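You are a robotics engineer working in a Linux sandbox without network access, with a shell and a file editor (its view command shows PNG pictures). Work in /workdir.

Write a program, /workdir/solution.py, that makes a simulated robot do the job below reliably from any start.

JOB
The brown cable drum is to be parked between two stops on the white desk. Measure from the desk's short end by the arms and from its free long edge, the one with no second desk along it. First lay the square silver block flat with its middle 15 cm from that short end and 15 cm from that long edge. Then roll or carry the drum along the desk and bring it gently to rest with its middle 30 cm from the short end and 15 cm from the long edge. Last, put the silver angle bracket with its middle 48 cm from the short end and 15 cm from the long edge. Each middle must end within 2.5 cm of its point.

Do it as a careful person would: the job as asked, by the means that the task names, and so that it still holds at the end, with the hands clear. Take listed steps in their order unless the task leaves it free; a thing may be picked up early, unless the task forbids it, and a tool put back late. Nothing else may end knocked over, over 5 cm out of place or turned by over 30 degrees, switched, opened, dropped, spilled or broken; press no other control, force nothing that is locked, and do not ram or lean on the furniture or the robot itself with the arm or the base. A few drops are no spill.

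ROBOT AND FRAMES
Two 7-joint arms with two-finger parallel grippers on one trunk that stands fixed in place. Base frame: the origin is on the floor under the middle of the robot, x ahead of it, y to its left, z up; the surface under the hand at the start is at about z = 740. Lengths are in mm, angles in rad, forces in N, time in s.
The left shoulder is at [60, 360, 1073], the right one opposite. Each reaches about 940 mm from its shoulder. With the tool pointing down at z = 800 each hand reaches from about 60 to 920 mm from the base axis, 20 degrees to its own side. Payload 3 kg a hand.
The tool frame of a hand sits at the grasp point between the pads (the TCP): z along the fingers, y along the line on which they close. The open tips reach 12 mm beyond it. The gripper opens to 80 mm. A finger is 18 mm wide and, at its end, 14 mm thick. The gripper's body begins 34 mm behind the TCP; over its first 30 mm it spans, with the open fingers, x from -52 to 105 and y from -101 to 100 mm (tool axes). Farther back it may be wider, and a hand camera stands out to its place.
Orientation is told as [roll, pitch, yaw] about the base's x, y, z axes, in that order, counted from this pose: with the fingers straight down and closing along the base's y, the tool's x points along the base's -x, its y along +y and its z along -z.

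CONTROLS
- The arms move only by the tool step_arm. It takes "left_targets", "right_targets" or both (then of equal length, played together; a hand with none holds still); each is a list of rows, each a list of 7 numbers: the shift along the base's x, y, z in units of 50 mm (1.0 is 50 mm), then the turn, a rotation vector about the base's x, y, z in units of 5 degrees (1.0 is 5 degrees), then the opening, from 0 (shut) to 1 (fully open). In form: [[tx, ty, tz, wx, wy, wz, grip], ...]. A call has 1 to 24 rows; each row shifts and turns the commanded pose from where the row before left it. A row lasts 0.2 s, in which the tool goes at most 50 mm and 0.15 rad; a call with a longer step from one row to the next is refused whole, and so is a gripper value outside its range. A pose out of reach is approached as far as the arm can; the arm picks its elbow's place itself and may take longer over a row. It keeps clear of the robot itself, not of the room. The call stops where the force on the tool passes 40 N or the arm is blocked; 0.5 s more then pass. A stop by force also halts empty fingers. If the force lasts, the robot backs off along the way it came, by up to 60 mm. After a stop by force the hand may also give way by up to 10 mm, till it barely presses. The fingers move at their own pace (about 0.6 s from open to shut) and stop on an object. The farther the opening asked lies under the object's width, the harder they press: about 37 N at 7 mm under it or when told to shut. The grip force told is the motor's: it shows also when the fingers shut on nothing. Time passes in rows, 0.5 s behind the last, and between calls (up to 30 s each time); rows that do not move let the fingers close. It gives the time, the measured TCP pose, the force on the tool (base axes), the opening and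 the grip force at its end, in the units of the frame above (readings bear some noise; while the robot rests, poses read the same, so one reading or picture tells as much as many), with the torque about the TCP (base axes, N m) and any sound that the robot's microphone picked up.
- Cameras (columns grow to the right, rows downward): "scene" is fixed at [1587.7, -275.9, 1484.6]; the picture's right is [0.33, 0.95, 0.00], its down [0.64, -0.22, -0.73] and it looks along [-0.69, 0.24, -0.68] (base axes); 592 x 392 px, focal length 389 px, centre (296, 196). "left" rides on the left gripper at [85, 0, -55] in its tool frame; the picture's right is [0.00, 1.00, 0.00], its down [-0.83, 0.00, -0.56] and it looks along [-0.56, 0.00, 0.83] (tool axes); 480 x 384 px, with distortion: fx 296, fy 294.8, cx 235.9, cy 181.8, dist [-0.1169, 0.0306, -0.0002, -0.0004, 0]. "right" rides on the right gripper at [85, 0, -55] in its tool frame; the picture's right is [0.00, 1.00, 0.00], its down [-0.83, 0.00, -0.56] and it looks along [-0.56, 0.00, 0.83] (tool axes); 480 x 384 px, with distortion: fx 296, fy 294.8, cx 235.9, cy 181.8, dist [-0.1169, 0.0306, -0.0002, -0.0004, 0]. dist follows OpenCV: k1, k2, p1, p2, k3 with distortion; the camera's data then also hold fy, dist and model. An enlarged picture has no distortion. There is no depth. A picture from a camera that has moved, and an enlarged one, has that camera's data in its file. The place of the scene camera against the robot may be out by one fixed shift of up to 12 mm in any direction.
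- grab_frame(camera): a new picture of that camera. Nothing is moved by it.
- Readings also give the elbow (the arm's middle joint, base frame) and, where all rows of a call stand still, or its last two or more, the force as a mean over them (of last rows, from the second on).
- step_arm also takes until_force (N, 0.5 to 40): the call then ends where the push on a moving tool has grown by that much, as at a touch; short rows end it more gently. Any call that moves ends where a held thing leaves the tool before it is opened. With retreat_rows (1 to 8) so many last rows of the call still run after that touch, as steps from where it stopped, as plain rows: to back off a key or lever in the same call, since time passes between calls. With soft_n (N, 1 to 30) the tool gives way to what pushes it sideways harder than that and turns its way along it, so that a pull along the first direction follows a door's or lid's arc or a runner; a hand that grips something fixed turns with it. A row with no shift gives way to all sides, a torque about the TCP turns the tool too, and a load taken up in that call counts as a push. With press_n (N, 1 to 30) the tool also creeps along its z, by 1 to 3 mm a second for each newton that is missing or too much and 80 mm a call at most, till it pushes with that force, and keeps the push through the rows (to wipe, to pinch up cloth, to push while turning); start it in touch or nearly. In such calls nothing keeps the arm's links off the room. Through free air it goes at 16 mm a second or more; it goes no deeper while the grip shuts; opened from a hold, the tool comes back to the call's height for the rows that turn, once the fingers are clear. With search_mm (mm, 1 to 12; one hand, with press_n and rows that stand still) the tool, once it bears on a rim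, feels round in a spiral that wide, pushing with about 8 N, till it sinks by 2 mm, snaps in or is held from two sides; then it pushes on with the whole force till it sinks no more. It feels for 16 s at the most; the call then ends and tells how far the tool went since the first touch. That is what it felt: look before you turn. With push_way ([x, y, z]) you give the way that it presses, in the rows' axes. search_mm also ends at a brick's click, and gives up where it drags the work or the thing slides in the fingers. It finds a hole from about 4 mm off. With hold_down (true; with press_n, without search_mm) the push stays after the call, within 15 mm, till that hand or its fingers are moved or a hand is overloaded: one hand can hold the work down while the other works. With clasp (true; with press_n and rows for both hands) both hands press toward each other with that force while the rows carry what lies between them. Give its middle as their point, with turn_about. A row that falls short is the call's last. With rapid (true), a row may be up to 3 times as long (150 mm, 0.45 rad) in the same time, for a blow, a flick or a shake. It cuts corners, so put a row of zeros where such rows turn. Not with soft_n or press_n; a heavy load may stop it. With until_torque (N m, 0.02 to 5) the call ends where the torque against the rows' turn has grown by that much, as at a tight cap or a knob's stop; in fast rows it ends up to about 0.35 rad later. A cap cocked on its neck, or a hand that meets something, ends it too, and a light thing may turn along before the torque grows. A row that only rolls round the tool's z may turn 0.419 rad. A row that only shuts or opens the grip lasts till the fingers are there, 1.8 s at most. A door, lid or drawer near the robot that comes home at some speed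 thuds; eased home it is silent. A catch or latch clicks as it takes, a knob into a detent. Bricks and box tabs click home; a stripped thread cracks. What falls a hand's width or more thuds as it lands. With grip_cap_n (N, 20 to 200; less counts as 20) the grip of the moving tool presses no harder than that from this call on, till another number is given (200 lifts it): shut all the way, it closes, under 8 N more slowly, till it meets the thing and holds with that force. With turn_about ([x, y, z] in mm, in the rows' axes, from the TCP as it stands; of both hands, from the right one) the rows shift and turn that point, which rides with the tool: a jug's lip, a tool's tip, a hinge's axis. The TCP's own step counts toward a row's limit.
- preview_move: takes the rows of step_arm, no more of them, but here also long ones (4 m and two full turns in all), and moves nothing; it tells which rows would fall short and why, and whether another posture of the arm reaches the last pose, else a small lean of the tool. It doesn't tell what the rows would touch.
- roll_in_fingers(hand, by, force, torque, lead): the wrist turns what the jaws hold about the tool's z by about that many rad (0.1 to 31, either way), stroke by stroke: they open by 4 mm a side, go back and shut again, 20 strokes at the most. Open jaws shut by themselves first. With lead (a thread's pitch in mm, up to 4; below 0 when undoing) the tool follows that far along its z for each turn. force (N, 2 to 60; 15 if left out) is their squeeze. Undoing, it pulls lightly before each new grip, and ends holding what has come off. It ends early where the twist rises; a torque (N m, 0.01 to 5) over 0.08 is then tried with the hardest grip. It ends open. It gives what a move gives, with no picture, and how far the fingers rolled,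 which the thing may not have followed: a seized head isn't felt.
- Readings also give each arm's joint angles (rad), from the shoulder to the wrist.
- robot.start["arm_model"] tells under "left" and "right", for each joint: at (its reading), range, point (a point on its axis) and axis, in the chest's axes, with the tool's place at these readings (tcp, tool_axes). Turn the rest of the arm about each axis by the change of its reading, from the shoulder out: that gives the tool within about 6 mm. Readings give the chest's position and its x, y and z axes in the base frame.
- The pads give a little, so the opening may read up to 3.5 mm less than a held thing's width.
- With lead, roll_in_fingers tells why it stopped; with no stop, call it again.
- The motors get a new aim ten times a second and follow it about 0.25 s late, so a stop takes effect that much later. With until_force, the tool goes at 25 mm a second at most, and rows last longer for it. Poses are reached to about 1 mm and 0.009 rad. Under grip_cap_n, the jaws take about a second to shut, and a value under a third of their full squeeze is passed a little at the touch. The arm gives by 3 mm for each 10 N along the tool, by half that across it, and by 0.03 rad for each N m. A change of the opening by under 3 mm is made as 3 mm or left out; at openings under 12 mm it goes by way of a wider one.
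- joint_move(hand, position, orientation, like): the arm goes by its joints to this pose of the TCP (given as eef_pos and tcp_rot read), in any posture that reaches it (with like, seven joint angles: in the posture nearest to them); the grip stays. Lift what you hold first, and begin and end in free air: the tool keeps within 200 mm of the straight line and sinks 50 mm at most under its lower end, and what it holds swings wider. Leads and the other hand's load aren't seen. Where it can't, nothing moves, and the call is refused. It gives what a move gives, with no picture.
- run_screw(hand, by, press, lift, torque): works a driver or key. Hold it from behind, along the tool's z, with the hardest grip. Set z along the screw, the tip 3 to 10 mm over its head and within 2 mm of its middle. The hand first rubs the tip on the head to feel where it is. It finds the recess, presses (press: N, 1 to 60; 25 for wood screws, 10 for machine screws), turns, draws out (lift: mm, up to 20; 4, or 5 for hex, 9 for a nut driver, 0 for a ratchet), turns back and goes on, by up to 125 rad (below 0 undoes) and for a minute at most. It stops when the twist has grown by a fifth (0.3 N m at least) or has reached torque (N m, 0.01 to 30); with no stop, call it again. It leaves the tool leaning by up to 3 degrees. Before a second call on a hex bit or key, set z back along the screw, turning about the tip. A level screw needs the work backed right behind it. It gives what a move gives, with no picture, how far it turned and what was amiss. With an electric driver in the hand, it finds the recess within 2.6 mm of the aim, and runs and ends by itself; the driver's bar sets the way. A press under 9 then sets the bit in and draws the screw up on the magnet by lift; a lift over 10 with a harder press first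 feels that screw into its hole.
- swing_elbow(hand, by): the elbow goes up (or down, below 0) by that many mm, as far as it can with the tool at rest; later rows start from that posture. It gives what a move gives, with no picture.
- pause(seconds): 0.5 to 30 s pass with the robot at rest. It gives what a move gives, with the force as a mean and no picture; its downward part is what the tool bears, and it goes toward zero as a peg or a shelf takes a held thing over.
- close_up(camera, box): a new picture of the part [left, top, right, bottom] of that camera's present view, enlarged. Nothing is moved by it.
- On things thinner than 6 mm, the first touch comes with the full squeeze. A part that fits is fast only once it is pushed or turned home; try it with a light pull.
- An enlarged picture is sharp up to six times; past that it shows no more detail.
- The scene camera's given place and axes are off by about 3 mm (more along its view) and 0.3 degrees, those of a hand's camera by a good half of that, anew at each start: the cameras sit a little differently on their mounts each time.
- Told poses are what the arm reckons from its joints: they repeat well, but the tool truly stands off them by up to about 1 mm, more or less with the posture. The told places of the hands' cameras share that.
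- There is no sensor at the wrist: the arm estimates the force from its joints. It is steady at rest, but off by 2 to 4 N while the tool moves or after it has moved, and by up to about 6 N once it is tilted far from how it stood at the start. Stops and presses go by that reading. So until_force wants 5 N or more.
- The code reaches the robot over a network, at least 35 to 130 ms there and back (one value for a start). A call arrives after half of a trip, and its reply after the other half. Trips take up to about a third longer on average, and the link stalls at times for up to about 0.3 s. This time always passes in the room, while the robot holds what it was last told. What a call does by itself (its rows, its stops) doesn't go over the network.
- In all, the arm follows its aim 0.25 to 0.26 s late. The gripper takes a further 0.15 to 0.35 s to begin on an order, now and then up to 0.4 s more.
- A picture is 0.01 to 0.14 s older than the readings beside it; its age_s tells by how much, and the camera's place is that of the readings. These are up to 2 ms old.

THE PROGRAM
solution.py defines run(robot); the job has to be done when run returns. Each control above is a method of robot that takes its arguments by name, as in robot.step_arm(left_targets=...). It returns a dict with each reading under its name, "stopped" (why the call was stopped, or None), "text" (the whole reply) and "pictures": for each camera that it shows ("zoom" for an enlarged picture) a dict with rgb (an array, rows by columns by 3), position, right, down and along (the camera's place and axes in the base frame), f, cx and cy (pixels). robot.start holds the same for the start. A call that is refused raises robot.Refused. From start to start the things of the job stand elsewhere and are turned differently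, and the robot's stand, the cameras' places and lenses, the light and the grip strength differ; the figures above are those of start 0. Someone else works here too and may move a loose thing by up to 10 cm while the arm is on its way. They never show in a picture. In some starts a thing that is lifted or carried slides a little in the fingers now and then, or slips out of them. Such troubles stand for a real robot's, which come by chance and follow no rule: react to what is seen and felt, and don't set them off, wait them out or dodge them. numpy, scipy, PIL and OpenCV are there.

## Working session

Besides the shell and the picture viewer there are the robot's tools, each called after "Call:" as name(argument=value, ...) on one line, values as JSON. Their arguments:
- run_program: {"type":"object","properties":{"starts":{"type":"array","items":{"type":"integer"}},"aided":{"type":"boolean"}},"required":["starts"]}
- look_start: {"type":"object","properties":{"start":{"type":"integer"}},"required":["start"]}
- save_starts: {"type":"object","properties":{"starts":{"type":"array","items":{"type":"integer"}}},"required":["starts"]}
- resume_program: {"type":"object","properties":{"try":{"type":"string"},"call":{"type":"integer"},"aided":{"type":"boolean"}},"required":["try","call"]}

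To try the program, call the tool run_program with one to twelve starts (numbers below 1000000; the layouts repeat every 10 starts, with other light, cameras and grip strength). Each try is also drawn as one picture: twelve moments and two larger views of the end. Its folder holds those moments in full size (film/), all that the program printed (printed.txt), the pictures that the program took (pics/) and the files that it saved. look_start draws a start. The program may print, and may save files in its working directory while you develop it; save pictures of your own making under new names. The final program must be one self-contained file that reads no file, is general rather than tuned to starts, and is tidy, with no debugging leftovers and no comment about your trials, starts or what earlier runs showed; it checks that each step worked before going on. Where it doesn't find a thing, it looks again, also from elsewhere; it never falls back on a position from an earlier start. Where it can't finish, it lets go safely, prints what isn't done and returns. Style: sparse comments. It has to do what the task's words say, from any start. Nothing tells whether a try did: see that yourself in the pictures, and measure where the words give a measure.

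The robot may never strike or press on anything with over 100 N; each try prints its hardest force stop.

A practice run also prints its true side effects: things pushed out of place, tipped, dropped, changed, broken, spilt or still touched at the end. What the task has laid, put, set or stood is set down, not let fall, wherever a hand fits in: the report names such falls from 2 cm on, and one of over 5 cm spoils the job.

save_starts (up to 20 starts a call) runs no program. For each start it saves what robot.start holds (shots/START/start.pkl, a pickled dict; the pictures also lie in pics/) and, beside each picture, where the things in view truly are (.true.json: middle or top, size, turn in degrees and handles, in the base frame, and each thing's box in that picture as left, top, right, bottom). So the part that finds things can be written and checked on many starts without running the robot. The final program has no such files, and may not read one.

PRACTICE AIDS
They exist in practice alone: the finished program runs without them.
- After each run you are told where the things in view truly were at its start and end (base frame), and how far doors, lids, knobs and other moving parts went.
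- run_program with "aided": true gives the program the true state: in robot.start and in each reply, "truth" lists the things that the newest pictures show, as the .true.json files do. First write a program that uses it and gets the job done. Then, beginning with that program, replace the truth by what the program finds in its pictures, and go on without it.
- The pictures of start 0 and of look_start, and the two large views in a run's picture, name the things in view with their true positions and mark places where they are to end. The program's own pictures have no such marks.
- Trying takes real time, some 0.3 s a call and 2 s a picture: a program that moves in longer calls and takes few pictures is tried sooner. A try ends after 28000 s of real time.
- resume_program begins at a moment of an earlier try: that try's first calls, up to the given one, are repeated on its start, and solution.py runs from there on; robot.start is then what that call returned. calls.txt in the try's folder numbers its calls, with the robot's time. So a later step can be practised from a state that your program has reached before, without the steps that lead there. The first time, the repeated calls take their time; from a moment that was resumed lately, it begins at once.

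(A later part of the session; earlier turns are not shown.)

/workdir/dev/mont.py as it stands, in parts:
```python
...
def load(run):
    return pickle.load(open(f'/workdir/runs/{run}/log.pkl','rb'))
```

```bash
cd /workdir/dev && cat p6_job.py dbg_tail.py build.sh
```

```text
# ---------------------------------------------------------------- the job

OUTLOOKS = [  # of the left hand; the first two are always used, the rest while something is missing
    (430, 300, DESK_Z + 440, 0, 0.44, 0),
    (600, 250, DESK_Z + 410, 0, 0.1, 0),
    (720, 330, DESK_Z + 330, 0, 0.1, -0.9),
    (520, 300, DESK_Z + 440, 0, 0.2, 0.7),
    (420, 200, DESK_Z + 380, 0, 0.6, -0.3),
]
SMALL_PARTS = ("block", "bracket")
RIM = 5.0  # the measures count from the flat top, a little inside the desk's outline
RECOGNISED, STILL_THERE = 0.62, 0.42  # least fit scores for a new place and for the known one
STRIDES = {"block": 250, "drum": 110, "bracket": 250}  # way between two checks of the hold
WELL_LAID, LEFT_ALONE = 10.0, 19.0  # a thing is laid again if farther off at first, or later
MOST_ROUNDS, MOST_SETBACKS = 80, 15  # in all; since the last thing was laid


class Job:
    def __init__(self, robot):
        self.rig = Rig(robot)
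        self.desk, self.desk_measured = None, False
        self.things, self.clutter = {}, []
        self.due, self.laid, self.setbacks = list(GOALS), dict.fromkeys(GOALS, 0), 0
        self.handling, self.drum_stirred = None, False

    def goal(self, name):
        return self.desk.point(np.add(GOALS[name], RIM))

    def miss(self, name):
        return norm(self.things[name].xy - self.goal(name)) if name in self.things else np.inf

    def open_steps(self):
        order = list(GOALS)
        settled = [self.laid[name] > 1 or any(self.laid[later] for later in order[i + 1:])
                   for i, name in enumerate(order)]
        return [name for name, calm in zip(order, settled) if self.miss(name) > (LEFT_ALONE if calm else WELL_LAID)]

    # -- seeing

    def screens(self, camera, points):
        """The drum, if it stands between the camera and these points."""
        drum = self.things.get("drum")
        if drum and drum.distance(points.mean(0)) > 0 and drum.distance(between(points, camera.eye, 40)).min() < 4:
            return [drum.skin()]
        return []

    def sees(self, name, thing):
        camera, points = self.rig.camera(name), thing.skin()
        shown = camera.share_shown(points, self.rig.covers(name) + self.screens(camera, points))
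        return norm(camera.eye - thing.middle) < 750 and shown > (0.65 if thing.shape is DRUM else 0.85)

    def view_of(self, name, thing):
        screens = self.screens(self.rig.camera(name), thing.skin())
        return self.rig.look(name, screens, thing.middle, thing.shape.radius + 45)

    def viewpoints(self, points):
        """Poses high over the desk that show the points from different sides, the nearest first."""
        options, target, taken = [], points.mean(0), []
        settings = grid((CRUISE_Z + 20, CRUISE_Z + 120), (-0.15, 0.2), np.radians(range(-135, 136, 45)))
        for arm, (z, pitch, yaw) in itertools.product(self.rig.arms.values(), settings):
            pose = np.array([0, 0, z, 0, pitch, yaw])
            camera = self.rig.camera(arm.hand, pose)
            pose[:2] = (target - camera.on_plane(camera.size * (0.5, 0.38), target[2]))[:2]
            if arm.room(pose) > 10:
                options.append((travel(self.rig.pose(arm.hand), pose), arm, pose))
        for _, arm, pose in sorted(options, key=lambda option: option[0]):
            camera = self.rig.camera(arm.hand, pose)
            covers = self.rig.fingers(arm.hand, pose) + self.screens(camera, points)
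            if all(norm(camera.eye - eye) > 120 for eye in taken) and camera.share_shown(points, covers) > 0.95:
                taken.append(camera.eye)
                yield arm, pose

    def close_views(self, thing, moves):
        """Views of a thing: first from where the hands are, then from up to `moves` other places."""
        views = [self.view_of(hand, thing) for hand in HANDS if self.sees(hand, thing)]
        if views:
            yield views
        for arm, pose in itertools.islice(self.viewpoints(thing.skin()), moves):
            self.rig.send(arm, pose)
            yield [self.view_of(arm.hand, thing)]

    def refit(self, name, views):
        known = self.things[name]
        fit = fit_shape(views, known.shape, known.xy, known.shape.search_reach)
        found = fit.score > (STILL_THERE if fit.stands_as(known) else RECOGNISED)
        if found:
            self.things[name] = fit
        return found

    def confirm(self, name):
        if not any(self.refit(name, views) for views in self.close_views(self.things[name], 2)):
            raise Trouble(f"the {name} is not where it was expected")

    def undisturbed(self, hand, names):
        """Check on those of these things that the hand's camera has in view; False if one has shifted."""
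        before = dict(self.things)
        for name in names:
            if self.sees(hand, before[name]) and not self.refit(name, [self.view_of(hand, before[name])]):
                raise Trouble(f"the {name} is no longer where it was")
        return all(self.things[name].stands_as(before[name]) for name in names)

    def identify(self, xy, moves):
        """Fit the small parts to a spot on the desk; keeps the best place seen for each."""
        before = dict(self.things)
        for views in self.close_views(Thing(OTHER, *xy), moves):
            fits = {name: fit_shape(views, SHAPES[name], xy, 40) for name in SMALL_PARTS}
            for name, fit in fits.items():
                rival = max(other.score for other in fits.values() if norm(other.xy - fit.xy) < 28)
                if rival == fit.score > (self.things[name].score if name in self.things else RECOGNISED):
                    self.things[name] = fit
            if len(self.things) > len(before):
                return

    def take_stock(self, views, scene):
        drums = [drum for drum in (find_drum(view, self.desk) for view in views + [scene]) if drum]
        if "drum" not in self.things and drums:
            drum = max(drums, key=lambda fit: fit.score)
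            for closer in self.close_views(drum, 2):
                fit = fit_shape(closer, DRUM, drum.xy, 105)
                if fit.score > RECOGNISED:
                    self.things["drum"] = fit
                    break
        spots = find_spots(views + [scene], self.desk, self.things.get("drum"))

        def gap(xy):
            return min([thing.distance(np.r_[xy, DESK_Z + 10]) for thing in self.things.values()], default=np.inf)

        for xy, best, _ in spots:
            if best > 45 and gap(xy) > 10:
                self.identify(xy, 0)
        for xy, _, _ in sorted(spots, key=lambda spot: gap(spot[0]) < 10):
            if not all(name in self.things for name in SMALL_PARTS):
                self.identify(xy, 2)
        self.clutter = [Thing(OTHER, *xy) for xy, _, mean in spots if mean > 50 and gap(xy) > 40]

    def measure_desk(self, views):
        """Take both edges anew from above the corner."""
        edges = self.desk.point([(0, 0), (120, 0), (240, 0), (0, 120), (0, 240), (240, 240)])
        for arm, pose in self.viewpoints(np.c_[edges, np.full(len(edges), DESK_Z)]):
            if self.desk.holds(self.rig.camera(arm.hand, pose).eye[:2], 20):
                self.rig.send(arm, pose)
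                desk = refine_desk(self.desk, views + [self.rig.look(arm.hand)])
                if desk:
                    self.desk, self.desk_measured = desk, True
                    return
        self.desk = None
        raise Trouble("the desk's corner could not be measured")

    def survey(self):
        """Look over the desk from more and more places until all three things are found."""
        self.things, views = {}, []
        for pose in OUTLOOKS:
            self.rig.spread(pose)
            views += [self.rig.look(hand) for hand in HANDS]
            if len(views) > 2:
                scene = self.rig.look("scene")
                self.desk = self.desk or find_desk(views, scene)
                if self.desk:
                    self.take_stock(views[-4:], scene)
            if len(self.things) == len(GOALS):
                break
        if not self.desk:
            raise Trouble("the white desk was not found")
        if not self.desk_measured:
            self.measure_desk(views)

    # -- deciding

    def plan(self, things, name, xy):
        obstacles = [thing for other, thing in things.items() if other != name] + self.clutter
        return plan_transfer(list(self.rig.arms.values()), things[name], xy, obstacles, self.desk)

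    def plan_steps(self, things, names):
        """Transfers for as many of the steps as can be done in order."""
        plans = []
        for name in names:
            plan = self.plan(things, name, self.goal(name))
            if not plan:
                break
            plans.append(plan)
            things = {**things, name: plan.target}
        return plans

    def next_move(self, names):
        """The next step's transfer or, if a step is blocked, one that makes way for it."""
        plans = self.plan_steps(self.things, names)
        if len(plans) < len(names):
            blocked = names[len(plans)]
            places = np.array([self.things[blocked].xy, self.goal(blocked)])
            movers = [name for name in self.things if norm(self.things[name].xy - places).min() < 260]
            movers.sort(key=lambda name: (name not in names, name == "drum"))
            for name, distance, way in itertools.product(movers, (90, 170, 260), np.arange(8) * np.pi / 4):
                xy = self.things[name].xy + distance * heading(self.desk.yaw + way)
                spare = self.desk.holds(xy, SHAPES[name].radius + 30) and norm(xy - self.goal(name)) > 3 * TOLERANCE
                aside = spare and self.plan(self.things, name, xy)
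                if aside and len(self.plan_steps({**self.things, name: aside.target}, names)) > len(plans):
                    return name, aside
        if not plans:
            raise Trouble(f"there is no safe way to bring the {names[0]} to its point")
        return names[0], plans[0]

    # -- acting

    def line_up(self, name, plan):
        """Bring the open hand just over the thing; returns the pose to grip it in, or None if things have moved."""
        rig, hand, ready = self.rig, plan.arm.hand, backed_off(plan.pick, APPROACH)
        rig.openings[hand] = plan.grip.opening
        rig.send(plan.arm, plan.arm.above(ready))
        if not self.undisturbed(hand, list(self.things)):
            return None
        rig.move({hand: [ready]})
        if not self.undisturbed(hand, [name]):
            return None
        thing = self.things[name]
        turn = thing.turn_from(plan.source)
        pick = plan.pick + (0, 0, 0, 0, 0, turn)
        pick[:3] = thing.foot + turned(plan.pick[:3] - plan.source.foot, turn)
        rig.move({hand: [backed_off(pick, APPROACH)]}, GENTLE)
        return pick

    def check_hold(self, name, plan, patch=None):
        """Feel that the thing is in the fingers, and see that the drum still covers its patch of the picture."""
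        rig, hand = self.rig, plan.arm.hand
        if not plan.grip.widths[0] < rig.width(hand) < plan.grip.widths[1]:
            raise Trouble(f"the {name} is not in the fingers")
        if patch is not None and np.sum(rig.look(hand).brown(0.1) & patch) < 0.7 * patch.sum():
            raise Trouble(f"the {name} has slid in the fingers")

    def lower(self, plan):
        """Lower the load till the desk bears it; an early touch has to be felt twice."""
        rig, hand = self.rig, plan.arm.hand
        for _ in range(4):
            before = rig.pose(hand)
            rig.follow({hand: [raised(before, plan.place[2] - 12 - before[2])]}, CREEP, until_force=6)
            if not plan.place[2] + 3 < rig.pose(hand)[2] < before[2] - 2:
                break

    def steady_drum(self, hand, pick):
        """Rest the fingertips on the rims, so that the drum settles and does not roll when next let go."""
        rest = np.r_[pick[:2], DESK_Z + DRUM.height + 9.5, pick[3:]]
        self.rig.openings[hand] = 2 * DRUM.half_width - 18
        self.rig.move({hand: [raised(rest, 13)]}, CREEP)
        self.rig.follow({hand: [rest]}, CREEP / 3, until_force=20)
        self.rig.move({hand: [backed_off(pick, APPROACH)]}, CREEP)
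        self.rig.wait(1)
        self.drum_stirred = False

    def let_go(self):
        """Set down what the hand may hold, open it and draw it back."""
        rig, plan, self.handling = self.rig, self.handling, None
        if plan:
            hand = plan.arm.hand
            if rig.openings[hand] == 0 and rig.width(hand) > plan.grip.widths[0]:
                self.lower(plan)
                rig.grip(hand, plan.grip.opening)
            rig.follow({hand: [backed_off(rig.pose(hand), APPROACH)]}, GENTLE)
            if rig.openings[hand] == 0:
                rig.grip(hand, plan.grip.opening)

    def take(self, name, plan, pick):
        rig, hand = self.rig, plan.arm.hand
        self.handling = plan
        rig.follow({hand: [pick]}, GENTLE, until_force=10)
        if travel(rig.pose(hand), pick) > 6:
            raise Trouble(f"the fingers did not get round the {name}")
        rig.grip(hand, 0)
        self.check_hold(name, plan)

    def carry(self, name, plan, pick):
        patch = self.rig.look(plan.arm.hand).brown(0.16) if name == "drum" else None
        for start, end in itertools.pairwise((pick, raised(pick, LIFT)) + plan.route[1:]):
            for stop in between(start, end, int(travel(start, end) / STRIDES[name]) + 2)[1:]:
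                self.rig.move({plan.arm.hand: [stop]}, GENTLE)
                self.check_hold(name, plan, patch)

    def carry_out(self, name, plan):
        pick = self.line_up(name, plan)
        if pick is None:
            return
        if name == "drum" and self.drum_stirred and not pick[3:5].any():
            self.steady_drum(plan.arm.hand, pick)
            self.confirm(name)
            return
        self.drum_stirred |= name == "drum"
        self.take(name, plan, pick)
        self.carry(name, plan, pick)
        self.let_go()
        if name == "drum":
            self.rig.wait(2)
        self.things[name] = plan.target
        self.confirm(name)
        if self.miss(name) < TOLERANCE:
            self.laid[name], self.setbacks = self.laid[name] + 1, 0
        print(f"The {name} stands {self.miss(name):.0f} mm from its point.")

    def advance(self):
        """Do the next thing that is due; nothing stays due once all are seen to be in their places."""
        self.let_go()
        steps = self.open_steps()
        if steps and steps[0] not in self.things:
            self.survey()
        if not self.open_steps():
            for name in reversed(GOALS):
                self.confirm(name)
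        self.due = self.open_steps()
        if self.due and self.due[0] not in self.things:
            raise Trouble(f"the {self.due[0]} was not found")
        if self.due:
            self.carry_out(*self.next_move(list(itertools.takewhile(self.things.__contains__, self.due))))


def run(robot):
    job, failures = Job(robot), (Trouble, robot.Refused)
    for _ in range(MOST_ROUNDS):
        try:
            job.advance()
        except failures as trouble:
            print(f"Looking again: {trouble}.")
            job.things, job.setbacks = {}, job.setbacks + 1
        if not job.due or job.setbacks >= MOST_SETBACKS:
            break
    try:
        job.let_go()
        job.rig.spread(PARK)
    except failures as trouble:
        print(f"The hands could not be parked: {trouble}.")
    print("Not done: " + ", ".join(job.due) if job.due else "Done.")


_run = run


def run(robot):
    import pickle, time, traceback
    log, notes = [], []

    class Spy:
        Refused, start = robot.Refused, robot.start

        def __getattr__(self, name):
            def call(**kw):
                res = getattr(robot, name)(**kw)
                log.append((name, kw, res))
                if name == 'step_arm':
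                    hs = [h for h in HANDS if h + '_targets' in kw]
                    notes.append(f"[{len(log)}] t={res['clock']:.1f} " + ' | '.join(
                        f"{h} n={len(kw[h+'_targets'])} {np.round(res[h+'_eef_pos']).astype(int).tolist()} {np.degrees(res[h+'_tcp_rot']).round().astype(int).tolist()} F={np.round(res[h+'_wrist_force'],1).tolist()} w={res[h+'_gripper_width']} g={res[h+'_grasp_force']} q={np.round(res[h+'_joint angles'],1).tolist()}" for h in hs)
                        + f" {kw.get('until_force','')} stop={res['stopped']}")
                else:
                    notes.append(f"[{len(log)}] {name} {kw}")
                return res
            return call

    g = globals()
    _fit = fit_shape
    names = {BLOCK: 'motor mount block', DRUM: 'cable drum', BRACKET: 'angle bracket'}

    def fit(views, shape, xy, reach):
        r = _fit(views, shape, xy, reach)
        err = ''
        for _, _, res in log[::-1]:
            t = [t for t in res.get('truth') or [] if t['name'] == names.get(shape)]
            if t and res['pictures']:
                err = f" err={np.round(r.xy - t[0]['centre'][:2], 1).tolist()} dyaw={np.degrees(wrap(r.yaw - np.radians(t[0]['yaw'] + 90 * (shape is BRACKET)), shape.period)):.1f} z={t[0]['centre'][2]} tilt={t[0].get('tilt')}"
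                break
        notes.append(f"    fit {names.get(shape)} n={len(views)} reach={reach} at {np.round(xy).tolist()} -> {r.xy.round(1).tolist()} yaw={np.degrees(r.yaw):.0f} score={r.score:.2f}{err}")
        return r
    g['fit_shape'] = fit
    _co = Job.carry_out

    def co(self, name, plan):
        notes.append(f"  PLAN {name} {plan.arm.hand} open={plan.grip.opening} pick={plan.pick[:3].round().tolist()} {np.degrees(plan.pick[3:]).round().tolist()} place={plan.place[:3].round().tolist()} {np.degrees(plan.place[3:]).round().tolist()} via={[r[:3].round().tolist() for r in plan.route[1:-1]]} cost={plan.cost:.1f} clutter={[c.xy.round().tolist() for c in self.clutter]} corner={self.desk.corner.round(1).tolist()} yaw={np.degrees(self.desk.yaw):.1f}")
        return _co(self, name, plan)
    Job.carry_out = co
    import builtins
    g['print'] = lambda *a: (notes.append('>>> ' + ' '.join(map(str, a))), builtins.print(*a))
    try:
        _run(Spy())
    except Exception:
        notes.append(traceback.format_exc())
        raise
    finally:
        open('notes.txt', 'w').write('\n'.join(notes) + '\n')
        pickle.dump([('start', {}, robot.start)] + log, open('log.pkl', 'wb'))
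#!/bin/bash
cd /workdir/dev
cat p1_geom.py p2_vision.py p2b_find.py p3_arm.py p4_plan.py p5_rig.py p6_job.py > ../solution.py
[ "$1" = dbg ] && cat dbg_tail.py >> ../solution.py
python -c "import ast;ast.parse(open('/workdir/solution.py').read())" && wc -l ../solution.py
```

Call:
run_program(starts=[37,49,51,54,57,59,60,61,62,63,64,65], aided=true)

```text
start 37: the program ran to its end; ended at 222 s after 156 calls; force stops 0; side effects: none; picture: runs/016_start37/film.png
truly, at the start (base frame, mm): motor mount block middle [688.0, -245.0, 748.0], turned 67.0 degrees; white desk top [900.0, 0.0, 740.0], turned 90.0 degrees; cable drum middle [779.0, -78.0, 838.0], turned 90.0 degrees; angle bracket middle [743.0, 400.0, 765.0], turned -51.0 degrees
truly, at the end (base frame, mm): motor mount block middle [696.0, -334.0, 748.0], turned 90.0 degrees; white desk top [900.0, 0.0, 740.0], turned 90.0 degrees; cable drum middle [697.0, -186.0, 838.0], turned 89.0 degrees; angle bracket middle [697.0, -4.0, 765.0], turned -90.0 degrees
Looking again: a move was stopped (stopped in row 3 (right hand): the held thing left the tool; the commanded pose is now the measured one).
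Looking again: a move was stopped (stopped in row 3 (right hand): the held thing left the tool; the commanded pose is now the measured one).
The block stands 2 mm from its point.
Looking again: the drum has slid in the fingers.
The drum stands 1 mm from its point.
The bracket stands 2 mm from its point.
Done.

start 49: the program ran to its end; ended at 187 s after 122 calls; force stops 0; side effects: none; picture: runs/016_start49/film.png
truly, at the start (base frame, mm): motor mount block middle [580.0, -188.0, 748.0], turned -170.0 degrees; white desk top [700.0, -150.0, 740.0], turned 0.0 degrees; cable drum middle [828.0, -380.0, 838.0], turned 0.0 degrees; angle bracket middle [650.0, -109.0, 765.0], turned 64.0 degrees; nylon gear middle [450.0, -338.0, 747.0], turned 0.0 degrees
truly, at the end (base frame, mm): motor mount block middle [368.0, 51.0, 748.0], turned 178.0 degrees; white desk top [700.0, -150.0, 740.0], turned 0.0 degrees; cable drum middle [512.0, 53.0, 838.0], turned 0.0 degrees; angle bracket middle [692.0, 51.0, 765.0], turned 66.0 degrees; nylon gear middle [450.0, -338.0, 747.0], turned 0.0 degrees
Looking again: a move was stopped (stopped in row 8 (left hand): the held thing left the tool; the commanded pose is now the measured one).
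Looking again: a move was stopped (stopped in row 13 (left hand): the held thing left the tool; the commanded pose is now the measured one).
The drum stands 1 mm from its point.
The bracket stands 3 mm from its point.
Done.

start 51: the program ran to its end; ended at 171 s after 120 calls; force stops 0; side effects: none; picture: runs/016_start51/film.png
truly, at the start (base frame, mm): motor mount block middle [693.0, -136.0, 748.0], turned -47.0 degrees; white desk top [900.0, 0.0, 740.0], turned 90.0 degrees; cable drum middle [725.0, 66.0, 838.0], turned 90.0 degrees; angle bracket middle [670.0, 335.0, 765.0], turned -46.0 degrees
truly, at the end (base frame, mm): motor mount block middle [698.0, -337.0, 748.0], turned 0.0 degrees; white desk top [900.0, 0.0, 740.0], turned 90.0 degrees; cable drum middle [694.0, -185.0, 840.0], turned 90.0 degrees; angle bracket middle [695.0, -7.0, 765.0], turned -90.0 degrees
Looking again: the block is no longer where it was.
The block stands 2 mm from its point.
Looking again: the drum has slid in the fingers.
The drum stands 2 mm from its point.
The bracket stands 2 mm from its point.
Done.

start 54: the program ran to its end; ended at 147 s after 81 calls; force stops 0; side effects: none; picture: runs/016_start54/film.png
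truly, at the start (base frame, mm): motor mount block middle [456.0, -18.0, 748.0], turned -159.0 degrees; white desk top [700.0, -200.0, 740.0], turned 0.0 degrees; cable drum middle [642.0, -28.0, 838.0], turned 0.0 degrees; angle bracket middle [779.0, 115.0, 765.0], turned 62.0 degrees; nylon gear middle [450.0, -185.0, 747.0], turned 0.0 degrees
truly, at the end (base frame, mm): motor mount block middle [367.0, 6.0, 748.0], turned -180.0 degrees; white desk top [700.0, -200.0, 740.0], turned 0.0 degrees; cable drum middle [516.0, 6.0, 838.0], turned 0.0 degrees; angle bracket middle [691.0, 7.0, 765.0], turned -180.0 degrees
The block stands 2 mm from its point.
The drum stands 1 mm from its point.
The bracket stands 1 mm from its point.
Done.

start 57: the program ran to its end; ended at 128 s after 81 calls; force stops 0; side effects: none; picture: runs/016_start57/film.png
truly, at the start (base frame, mm): motor mount block middle [688.0, -245.0, 748.0], turned 67.0 degrees; white desk top [900.0, 0.0, 740.0], turned 90.0 degrees; cable drum middle [779.0, -78.0, 838.0], turned 90.0 degrees; angle bracket middle [743.0, 400.0, 765.0], turned -51.0 degrees; nylon gear middle [950.0, -162.0, 747.0], turned 90.0 degrees
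truly, at the end (base frame, mm): motor mount block middle [693.0, -328.0, 748.0], turned 90.0 degrees; white desk top [900.0, 0.0, 740.0], turned 90.0 degrees; cable drum middle [691.0, -179.0, 840.0], turned 90.0 degrees; angle bracket middle [692.0, -2.0, 765.0], turned -90.0 degrees
The block stands 1 mm from its point.
The drum stands 2 mm from its point.
The bracket stands 2 mm from its point.
Done.

start 59: the program ran to its end; ended at 147 s after 87 calls; force stops 0; side effects: none; picture: runs/016_start59/film.png
truly, at the start (base frame, mm): motor mount block middle [580.0, -188.0, 748.0], turned -170.0 degrees; white desk top [700.0, -150.0, 740.0], turned 0.0 degrees; cable drum middle [828.0, -380.0, 838.0], turned 0.0 degrees; angle bracket middle [650.0, -109.0, 765.0], turned 64.0 degrees; nylon gear middle [450.0, -338.0, 747.0], turned 0.0 degrees
truly, at the end (base frame, mm): motor mount block middle [363.0, 55.0, 748.0], turned -180.0 degrees; white desk top [700.0, -150.0, 740.0], turned 0.0 degrees; cable drum middle [513.0, 54.0, 838.0], turned 0.0 degrees; angle bracket middle [692.0, 54.0, 765.0], turned 59.0 degrees; nylon gear middle [450.0, -338.0, 747.0], turned 0.0 degrees
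The block stands 1 mm from its point.
The drum stands 2 mm from its point.
The bracket stands 1 mm from its point.
Done.

start 60: the program ran to its end; ended at 109 s after 73 calls; force stops 0; side effects: none; picture: runs/016_start60/film.png
truly, at the start (base frame, mm): motor mount block middle [622.0, -146.0, 748.0], turned -13.0 degrees; white desk top [900.0, 100.0, 740.0], turned 90.0 degrees; cable drum middle [707.0, 99.0, 838.0], turned 90.0 degrees; angle bracket middle [649.0, 286.0, 765.0], turned 135.0 degrees
truly, at the end (base frame, mm): motor mount block middle [695.0, -237.0, 748.0], turned 0.0 degrees; white desk top [900.0, 100.0, 740.0], turned 90.0 degrees; cable drum middle [693.0, -90.0, 840.0], turned 90.0 degrees; angle bracket middle [692.0, 92.0, 765.0], turned 90.0 degrees
The block stands 2 mm from its point.
The drum stands 7 mm from its point.
The bracket stands 1 mm from its point.
Done.

start 61: the program ran to its end; ended at 120 s after 75 calls; force stops 0; side effects: none; picture: runs/016_start61/film.png
truly, at the start (base frame, mm): motor mount block middle [693.0, -136.0, 748.0], turned -47.0 degrees; white desk top [900.0, 0.0, 740.0], turned 90.0 degrees; cable drum middle [725.0, 66.0, 838.0], turned 90.0 degrees; angle bracket middle [670.0, 335.0, 765.0], turned -46.0 degrees
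truly, at the end (base frame, mm): motor mount block middle [696.0, -336.0, 748.0], turned -90.0 degrees; white desk top [900.0, 0.0, 740.0], turned 90.0 degrees; cable drum middle [696.0, -182.0, 838.0], turned 90.0 degrees; angle bracket middle [698.0, -9.0, 765.0], turned -90.0 degrees
The block stands 1 mm from its point.
The drum stands 1 mm from its point.
The bracket stands 2 mm from its point.
Done.

start 62: the program ran to its end; ended at 143 s after 83 calls; force stops 0; side effects: none; picture: runs/016_start62/film.png
truly, at the start (base frame, mm): motor mount block middle [571.0, 15.0, 748.0], turned 46.0 degrees; white desk top [700.0, -250.0, 740.0], turned 0.0 degrees; cable drum middle [617.0, -363.0, 838.0], turned 0.0 degrees; angle bracket middle [861.0, -183.0, 765.0], turned -62.0 degrees; nylon gear middle [383.0, -300.0, 747.0], turned 0.0 degrees
truly, at the end (base frame, mm): motor mount block middle [365.0, -47.0, 748.0], turned 90.0 degrees; white desk top [700.0, -250.0, 740.0], turned 0.0 degrees; cable drum middle [516.0, -47.0, 838.0], turned 0.0 degrees; angle bracket middle [693.0, -47.0, 765.0], turned 58.0 degrees; nylon gear middle [383.0, -300.0, 747.0], turned 0.0 degrees
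The block stands 3 mm from its point.
The drum stands 2 mm from its point.
The bracket stands 2 mm from its point.
Done.

start 63: the program ran to its end; ended at 233 s after 164 calls; force stops 0; side effects: none; picture: runs/016_start63/film.png
truly, at the start (base frame, mm): motor mount block middle [598.0, 86.0, 748.0], turned 60.0 degrees; white desk top [900.0, 0.0, 740.0], turned 90.0 degrees; cable drum middle [845.0, 146.0, 838.0], turned 90.0 degrees; angle bracket middle [690.0, 242.0, 765.0], turned 159.0 degrees
truly, at the end (base frame, mm): motor mount block middle [695.0, -334.0, 748.0], turned 90.0 degrees; white desk top [900.0, 0.0, 740.0], turned 90.0 degrees; cable drum middle [694.0, -179.0, 838.0], turned 90.0 degrees; angle bracket middle [693.0, -8.0, 765.0], turned 90.0 degrees
Looking again: the block is no longer where it was.
Looking again: a move was stopped (stopped in row 19 (right hand): the held thing left the tool; the commanded pose is now the measured one).
The block stands 3 mm from its point.
Looking again: the drum has slid in the fingers.
The drum stands 5 mm from its point.
The bracket stands 1 mm from its point.
Done.

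start 64: the program ran to its end; ended at 259 s after 164 calls; force stops 0; side effects: none; picture: runs/016_start64/film.png
truly, at the start (base frame, mm): motor mount block middle [456.0, -18.0, 748.0], turned -159.0 degrees; white desk top [700.0, -200.0, 740.0], turned 0.0 degrees; cable drum middle [642.0, -28.0, 838.0], turned 0.0 degrees; angle bracket middle [779.0, 115.0, 765.0], turned 62.0 degrees; nylon gear middle [450.0, -185.0, 747.0], turned 0.0 degrees
truly, at the end (base frame, mm): motor mount block middle [365.0, 5.0, 748.0], turned -180.0 degrees; white desk top [700.0, -200.0, 740.0], turned 0.0 degrees; cable drum middle [520.0, 6.0, 840.0], turned 0.0 degrees; angle bracket middle [690.0, 4.0, 765.0], turned -180.0 degrees
The block stands 0 mm from its point.
Looking again: the drum has slid in the fingers.
Looking again: the drum has slid in the fingers.
The drum stands 1 mm from its point.
The bracket stands 1 mm from its point.
Done.

start 65: the program ran to its end; ended at 128 s after 78 calls; force stops 0; side effects: none; picture: runs/016_start65/film.png
truly, at the start (base frame, mm): motor mount block middle [663.0, 18.0, 748.0], turned 129.0 degrees; white desk top [950.0, -50.0, 740.0], turned 90.0 degrees; cable drum middle [748.0, 18.0, 838.0], turned 90.0 degrees; angle bracket middle [698.0, 339.0, 765.0], turned -71.0 degrees
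truly, at the end (base frame, mm): motor mount block middle [744.0, -384.0, 748.0], turned 90.0 degrees; white desk top [950.0, -50.0, 740.0], turned 90.0 degrees; cable drum middle [745.0, -230.0, 838.0], turned 90.0 degrees; angle bracket middle [743.0, -53.0, 765.0], turned -90.0 degrees
The block stands 2 mm from its point.
The drum stands 1 mm from its point.
The bracket stands 4 mm from its point.
Done.
```

```bash
cd /workdir/dev && cat t_tr2.py; python t_tr2.py "cable drum" ../runs/016_start60 2>&1 | tail -30; grep -n "drum" ../runs/016_start60/notes.txt | tail -20
```

```text
import sys,pickle,numpy as np
for run in sys.argv[2:]:
    log=pickle.load(open(f'/workdir/runs/{run}/log.pkl','rb')); last=None; print(run)
    for i,(n,kw,r) in enumerate(log):
        for t in r.get('truth') or []:
            if sys.argv[1] in t['name']:
                key=(t['centre'],t['yaw'],t.get('tilt'),t.get('foot_top_z'))
                if key!=last: print('  ',i,n,r.get('clock'),*key)
                last=key
../runs/016_start60
   0 start 0.0 [707.0, 99.0, 838.0] 90.0 0 [740.0, 936.0]
   39 step_arm 58.2 [706.0, 100.0, 838.0] 90.0 0 [740.0, 936.0]
   41 step_arm 59.5 [708.0, 99.0, 863.0] 90.0 1 [764.0, 961.0]
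   43 step_arm 61.9 [699.0, 4.0, 864.0] 90.0 1 [765.0, 963.0]
   45 step_arm 64.3 [692.0, -91.0, 863.0] 90.0 1 [764.0, 962.0]
   47 step_arm 67.5 [693.0, -90.0, 838.0] 90.0 1 [740.0, 937.0]
   48 step_arm 69.2 [693.0, -90.0, 840.0] 90.0 0 [742.0, 938.0]
8:    fit cable drum n=1 reach=105 at [707.0, 148.0] -> [708.3, 98.7] yaw=90 score=0.57 err=[1.3, -0.3] dyaw=0.0 z=838.0 tilt=0
9:    fit cable drum n=1 reach=105 at [640.0, 56.0] -> [710.5, 56.3] yaw=107 score=0.19 err=[3.5, -42.7] dyaw=16.9 z=838.0 tilt=0
10:    fit cable drum n=1 reach=105 at [703.0, 92.0] -> [708.1, 98.1] yaw=90 score=0.83 err=[1.1, -0.9] dyaw=0.0 z=838.0 tilt=0
11:    fit cable drum n=1 reach=105 at [686.0, 50.0] -> [706.1, 96.3] yaw=90 score=0.78 err=[-0.9, -2.7] dyaw=0.0 z=838.0 tilt=0
12:    fit cable drum n=1 reach=105 at [697.0, 102.0] -> [704.9, 99.4] yaw=91 score=0.74 err=[-2.1, 0.4] dyaw=1.1 z=838.0 tilt=0
14:    fit cable drum n=1 reach=105 at [708.0, 98.0] -> [708.1, 98.1] yaw=90 score=0.91 err=[1.1, -0.9] dyaw=0.0 z=838.0 tilt=0
51:  PLAN drum left open=80 pick=[708.0, 98.0, 909.0] [0.0, 0.0, -90.0] place=[692.0, -87.0, 909.0] [0.0, 0.0, -90.0] via=[] cost=0.6 clutter=[[965.0, -240.0]] corner=[536.5, -391.7] yaw=89.9
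56:    fit cable drum n=1 reach=63 at [708.0, 98.0] -> [706.4, 101.2] yaw=90 score=0.85 err=[-0.6, 2.2] dyaw=0.0 z=838.0 tilt=0
61:    fit cable drum n=1 reach=63 at [706.0, 101.0] -> [706.4, 102.3] yaw=90 score=0.90 err=[-0.6, 3.3] dyaw=0.0 z=838.0 tilt=0
78:    fit cable drum n=2 reach=63 at [692.0, -87.0] -> [691.9, -93.9] yaw=90 score=0.74 err=[-1.1, -3.9] dyaw=0.0 z=840.0 tilt=0
79:>>> The drum stands 7 mm from its point.
84:    fit cable drum n=1 reach=63 at [692.0, -94.0] -> [694.7, -96.4] yaw=90 score=0.85 err=[1.7, -6.4] dyaw=0.0 z=840.0 tilt=0
105:    fit cable drum n=1 reach=63 at [695.0, -96.0] -> [692.6, -93.2] yaw=90 score=0.91 err=[-0.4, -3.2] dyaw=0.0 z=840.0 tilt=0
```

```bash
cd /workdir && ls; ls dev; ls runs | tail -30
```

```text
dev
pics
runs
shots
solution.py
start0
build.sh
common.py
data.py
dbg_tail.py
exp_base.py
exp_fl.py
exp_rel.py
exp_roll.py
exp_roll2.py
mont.py
ov.png
ov.py
p1_geom.py
p2_vision.py
p2b_find.py
p3_arm.py
p4_plan.py
p5_rig.py
p6_job.py
r_all1.txt
r_all2.txt
r_any.txt
r_block.txt
replay.py
spots.txt
t_arm.py
t_core.py
t_d2.py
t_d3.py
t_d4.py
t_desk.py
t_dist.py
t_dr.py
t_fit.py
t_iou.py
t_p2.py
t_p3.py
t_p4.py
t_plan.py
t_rad.py
t_rand.py
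t_reach.py
t_slide.py
t_spots.py
t_spots2.py
t_tr.py
t_tr2.py
t_vis.py
012_start47
013_start42
013_start44
013_start47
014_start37
014_start46
014_start49
014_start50
014_start51
014_start52
014_start53
014_start54
014_start55
014_start56
014_start57
014_start58
015_start42
015_start50
016_start37
016_start49
016_start51
016_start54
016_start57
016_start59
016_start60
016_start61
016_start62
016_start63
016_start64
016_start65
```

```bash
cd /workdir/dev && cat exp_rel.py exp_roll2.py | head -120; ls ../runs | head -80
```

```text
def run(robot):
    import pickle
    rig = Rig(robot); hand = 'right'; arm = rig.arms[hand]; out = []; log = []
    def tr(r=None):
        return [t for t in (r or rig.reading)['truth'] if t['name'] == 'cable drum'][0]
    def s(r=None):
        t = tr(r); return f"{np.subtract(t['centre'], [*home, 838]) @ np.r_[heading(yaw), 0]:.0f},{t['centre'][2] - 838:.0f},{t['tilt']}"
    rig.reading = robot.pause(seconds=0.5)
    t = tr(); home = np.array(t['centre'][:2]); yaw = np.radians(t['yaw'])
    rig.send(arm, np.r_[home, 1000, 0, 0, yaw])
    if abs(yaw) < 0.1:
        rig.cruise({'left': np.r_[home + (0, 420), 1100, 0, 0, -1.57]})
    else:
        rig.cruise({'left': np.r_[home + (-280, 380), 1120, 0, 0, -1.0]})
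    rng = np.random.default_rng(int(rig.pose('left')[0]))
    for k in range(12):
        t = tr(); yaw = np.radians(t['yaw'])
        pick = np.r_[t['centre'][:2], 909, 0, 0, yaw]
        rig.move({hand: [raised(pick, 55)]}); rig.move({hand: [pick]}, GENTLE); rig.grip(hand, 0)
        rig.follow({hand: [raised(pick, 25)]}, GENTLE)
        a = rng.uniform(-0.15, 0.15)
        place = np.r_[home + 71 * np.sin(a) * heading(yaw), 838 + 71 * np.cos(a), 0, a, yaw]
        rig.follow({hand: [raised(place, 25)]}, GENTLE)
        rig.follow({hand: [raised(place, -12)]}, CREEP, until_force=6)
        line = f"{k} a={np.degrees(a):.0f} {s()} ->"
        rig.openings[hand] = 80
        rig.reading = robot.step_arm(right_targets=[[0, 0, 0.005, 0, 0, 0, 1]]); line += f" t={rig.reading['clock']} " + s()
        for _ in range(16):
            r = robot.preview_move(right_targets=[[0, 0, 0, 0, 0, 0, 1]]); line += ' | ' + s(r)
        rig.reading = robot.pause(seconds=0.5); line += f" t={rig.reading['clock']} " + s()
        out.append(line)
        rig.move({hand: [backed_off(rig.pose(hand), 80)]})
        c = np.array(tr()['centre'])
        for cam in ('scene', 'left'):
            v = rig.look(cam, (), c, 125); v._fields = {}
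            log.append((cam, {k: getattr(v, k) for k in ('eye', 'axes', 'focal', 'centre', 'k1', 'k2', 'size', 'free')}, v.rgb.astype(np.uint8), tr()))
        open('notes.txt', 'w').write('\n'.join(out) + '\n')
        pickle.dump(log, open('spin.pkl', 'wb'))


def run(robot):
    rig = Rig(robot); hand = 'right'; arm = rig.arms[hand]; out = []
    def tr(r=None):
        return [t for t in (r or rig.reading)['truth'] if t['name'] == 'cable drum'][0]
    def s(r=None):
        t = tr(r); d = np.subtract(t['centre'], [*home, 838])
        return f"{d @ np.r_[heading(yaw), 0]:.0f},z{d[2]:.0f},t{t['tilt']}"
    rig.reading = robot.pause(seconds=0.5)
    t = tr(); home = np.array(t['centre'][:2]); yaw = np.radians(t['yaw'])
    if abs(yaw) > 1: home = home - (90, 0)
    rig.send(arm, np.r_[home, 1000, 0, 0, yaw])
    rng = np.random.default_rng(int(rig.pose('left')[0]))
    def lay(a):
        rig.openings[hand] = 80
        t = tr(); yaw = np.radians(t['yaw'])
        pick = np.r_[t['centre'][:2] + rng.normal(0, 2, 2), 909, 0, 0, yaw]
        rig.move({hand: [raised(pick, 55)]}); rig.move({hand: [pick]}, GENTLE); rig.grip(hand, 0)
        rig.follow({hand: [raised(pick, 25)]}, GENTLE)
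        place = np.r_[home + 71 * np.sin(a) * heading(yaw), 838 + 71 * np.cos(a), 0, a, yaw]
        rig.follow({hand: [raised(place, 25)]}, GENTLE)
        rig.follow({hand: [raised(place, -12)]}, CREEP, until_force=6)
        line = f" a={np.degrees(a):.0f} {s()} ->"
        rig.grip(hand, 80)
        rig.move({hand: [backed_off(rig.pose(hand), 65)]})
        rig.reading = robot.pause(seconds=1.5)
        return line + " rest " + s()
    for k in range(9):
        line = f"{k}" + lay(rng.uniform(0.04, 0.2) * rng.choice([-1, 1]))
        t = tr(); yaw = np.radians(t['yaw']); xy = np.array(t['centre'][:2]) + rng.normal(0, 2, 2)
        a0 = np.r_[xy, 948, 0, 0, yaw]
        rig.openings[hand] = 45
        rig.move({hand: [raised(a0, 10)]})
        if k % 3 == 0:
            rig.follow({hand: [raised(a0, -2.5)]}, 1.2, until_force=20)
        elif k % 3 == 1:
            rig.reading = robot.step_arm(right_targets=[[0, 0, 0, 0, 0, 0, 45 / 80]] * 12, press_n=8)
        else:
            rig.reading = robot.step_arm(right_targets=[[0, 0, 0, 0, 0, 0, 45 / 80]] * 12, press_n=8, soft_n=2)
        line += f" | v{k % 3} z={rig.pose(hand)[2]:.1f} dxy={np.round(rig.pose(hand)[:2] - xy, 1).tolist()} F={np.round(rig.reading[hand+'_wrist_force'],1).tolist()} {rig.reading['stopped']} " + s()
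        rig.follow({hand: [raised(rig.pose(hand), 14)]}, CREEP)
        rig.reading = robot.pause(seconds=1.5); line += " rest " + s()
        line += " |" + lay(0)
        out.append(line)
        open('notes.txt', 'w').write('\n'.join(out) + '\n')
002_start9
003_start2
004_start6
005_start0
006_start20
006_start21
006_start22
006_start23
006_start24
006_start25
006_start26
006_start27
006_start28
006_start29
007_start30
008_start31
008_start32
008_start33
008_start34
008_start35
008_start36
008_start37
008_start38
008_start39
009_start37
009_start39
009_start40
009_start41
009_start42
009_start43
009_start44
009_start45
009_start46
009_start47
009_start48
009_start49
010_start41
010_start42
011_start42
011_start44
011_start47
012_start42
012_start47
013_start42
013_start44
013_start47
014_start37
014_start46
014_start49
014_start50
014_start51
014_start52
014_start53
014_start54
014_start55
014_start56
014_start57
014_start58
015_start42
015_start50
016_start37
016_start49
016_start51
016_start54
016_start57
016_start59
016_start60
016_start61
016_start62
016_start63
016_start64
016_start65
```

```bash
cd /workdir/dev && python - <<'E'
import pickle
log=pickle.load(open('/workdir/runs/016_start60/log.pkl','rb'))
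for i in (0,39,47,48,49,50,51,len(log)-1):
    n,kw,r=log[i]
    print(i,n,r.get('clock'),[t for t in r.get('truth') or [] if 'drum' in t['name']], list(r.get('pictures') or {}))
E
sed -n 62,82p ../runs/016_start60/notes.txt
```

```text
0 start 0.0 [{'name': 'cable drum', 'centre': [707.0, 99.0, 838.0], 'size': [196.0, 64.0, 196.0], 'yaw': 90.0, 'tilt': 0, 'foot_top_z': [740.0, 936.0]}] ['scene', 'right', 'left']
39 step_arm 58.2 [{'name': 'cable drum', 'centre': [706.0, 100.0, 838.0], 'size': [196.0, 64.0, 196.0], 'yaw': 90.0, 'tilt': 0, 'foot_top_z': [740.0, 936.0]}] []
47 step_arm 67.5 [{'name': 'cable drum', 'centre': [693.0, -90.0, 838.0], 'size': [196.0, 64.0, 196.0], 'yaw': 90.0, 'tilt': 1, 'foot_top_z': [740.0, 937.0]}] []
48 step_arm 69.2 [{'name': 'cable drum', 'centre': [693.0, -90.0, 840.0], 'size': [196.0, 64.0, 196.0], 'yaw': 90.0, 'tilt': 0, 'foot_top_z': [742.0, 938.0]}] []
49 step_arm 71.0 [{'name': 'cable drum', 'centre': [693.0, -90.0, 840.0], 'size': [196.0, 64.0, 196.0], 'yaw': 90.0, 'tilt': 0, 'foot_top_z': [742.0, 938.0]}] []
50 pause 73.6 [{'name': 'cable drum', 'centre': [693.0, -90.0, 840.0], 'size': [196.0, 64.0, 196.0], 'yaw': 90.0, 'tilt': 0, 'foot_top_z': [742.0, 938.0]}] []
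51 grab_frame None [{'name': 'cable drum', 'centre': [693.0, -90.0, 840.0], 'size': [196.0, 64.0, 196.0], 'yaw': 90.0, 'tilt': 0, 'foot_top_z': [742.0, 938.0]}] ['left']
73 step_arm 109.0 [{'name': 'cable drum', 'centre': [693.0, -90.0, 840.0], 'size': [196.0, 64.0, 196.0], 'yaw': 90.0, 'tilt': 0, 'foot_top_z': [742.0, 938.0]}] []
[37] t=53.7 left n=2 [706, 102, 964] [0, 0, -90] F=[2.6, 0.1, 0.3] w=80.0 g=0.1 q=[0.3, 0.6, 0.1, 1.6, -0.0, 1.0, -1.2]  stop=None
[38] t=56.5 left n=6 [706, 102, 909] [0, 0, -90] F=[1.6, 0.2, 0.4] w=80.0 g=0.0 q=[0.3, 0.6, 0.1, 1.6, -0.0, 0.9, -1.2] 10 stop=None
[39] t=58.2 left n=4 [706, 103, 909] [0, 0, -90] F=[1.2, 0.8, 0.1] w=64.0 g=40.9 q=[0.3, 0.6, 0.1, 1.6, -0.0, 0.9, -1.2]  stop=None
[40] grab_frame {'camera': 'left'}
[41] t=59.5 left n=3 [707, 103, 934] [0, 0, -90] F=[0.5, 1.3, -5.7] w=64.0 g=40.4 q=[0.3, 0.6, 0.1, 1.6, -0.0, 1.0, -1.2]  stop=None
[42] grab_frame {'camera': 'left'}
[43] t=61.9 left n=9 [699, 7, 934] [0, 0, -90] F=[0.4, 0.1, -5.0] w=64.0 g=40.9 q=[0.4, 0.7, 0.1, 1.4, -0.1, 1.1, -1.0]  stop=None
[44] grab_frame {'camera': 'left'}
[45] t=64.3 left n=9 [692, -88, 934] [0, 0, -90] F=[1.2, -0.3, -5.2] w=64.0 g=40.9 q=[0.6, 0.9, 0.1, 1.1, -0.1, 1.2, -0.9]  stop=None
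[46] grab_frame {'camera': 'left'}
[47] t=67.5 left n=16 [692, -87, 909] [0, 0, -90] F=[1.4, -1.3, -2.2] w=64.0 g=40.8 q=[0.6, 0.9, 0.1, 1.1, -0.1, 1.2, -0.9] 6 stop=stopped in row 13 (left hand): the force on the tool changed by as much as was asked; the commanded pose now lies on the row's line, as far along as the tool got
[48] t=69.2 left n=4 [692, -87, 909] [0, 0, -90] F=[1.5, -1.4, 0.1] w=80.0 g=0.0 q=[0.6, 0.9, 0.1, 1.1, -0.1, 1.2, -0.9]  stop=None
[49] t=71.0 left n=6 [692, -88, 964] [0, 0, -90] F=[2.6, 0.1, 0.5] w=80.0 g=0.1 q=[0.6, 0.9, 0.1, 1.0, -0.1, 1.3, -0.9]  stop=None
[50] pause {'seconds': 2}
[51] grab_frame {'camera': 'left'}
[52] close_up {'camera': 'right', 'box': [275, 156, 480, 320]}
    fit cable drum n=2 reach=63 at [692.0, -87.0] -> [691.9, -93.9] yaw=90 score=0.74 err=[-1.1, -3.9] dyaw=0.0 z=840.0 tilt=0
>>> The drum stands 7 mm from its point.
  PLAN bracket left open=36 pick=[666.0, 302.0, 767.0] [0.0, 0.0, -44.0] place=[716.0, 93.0, 767.0] [0.0, 0.0, -90.0] via=[] cost=0.3 clutter=[[965.0, -240.0]] corner=[536.5, -391.7] yaw=89.9
[53] t=75.7 left n=2 [692, -87, 1000] [0, 0, -90] F=[1.5, -1.2, -0.3] w=35.5 g=0.1 q=[0.6, 0.9, 0.1, 0.9, -0.1, 1.3, -0.9]  stop=None
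[54] t=79.0 left n=14 [666, 303, 1000] [0, 0, -44] F=[0.1, -0.7, -0.7] w=35.5 g=0.1 q=[0.2, 0.2, -0.1, 1.9, 0.0, 1.0, -0.7]  stop=None
```

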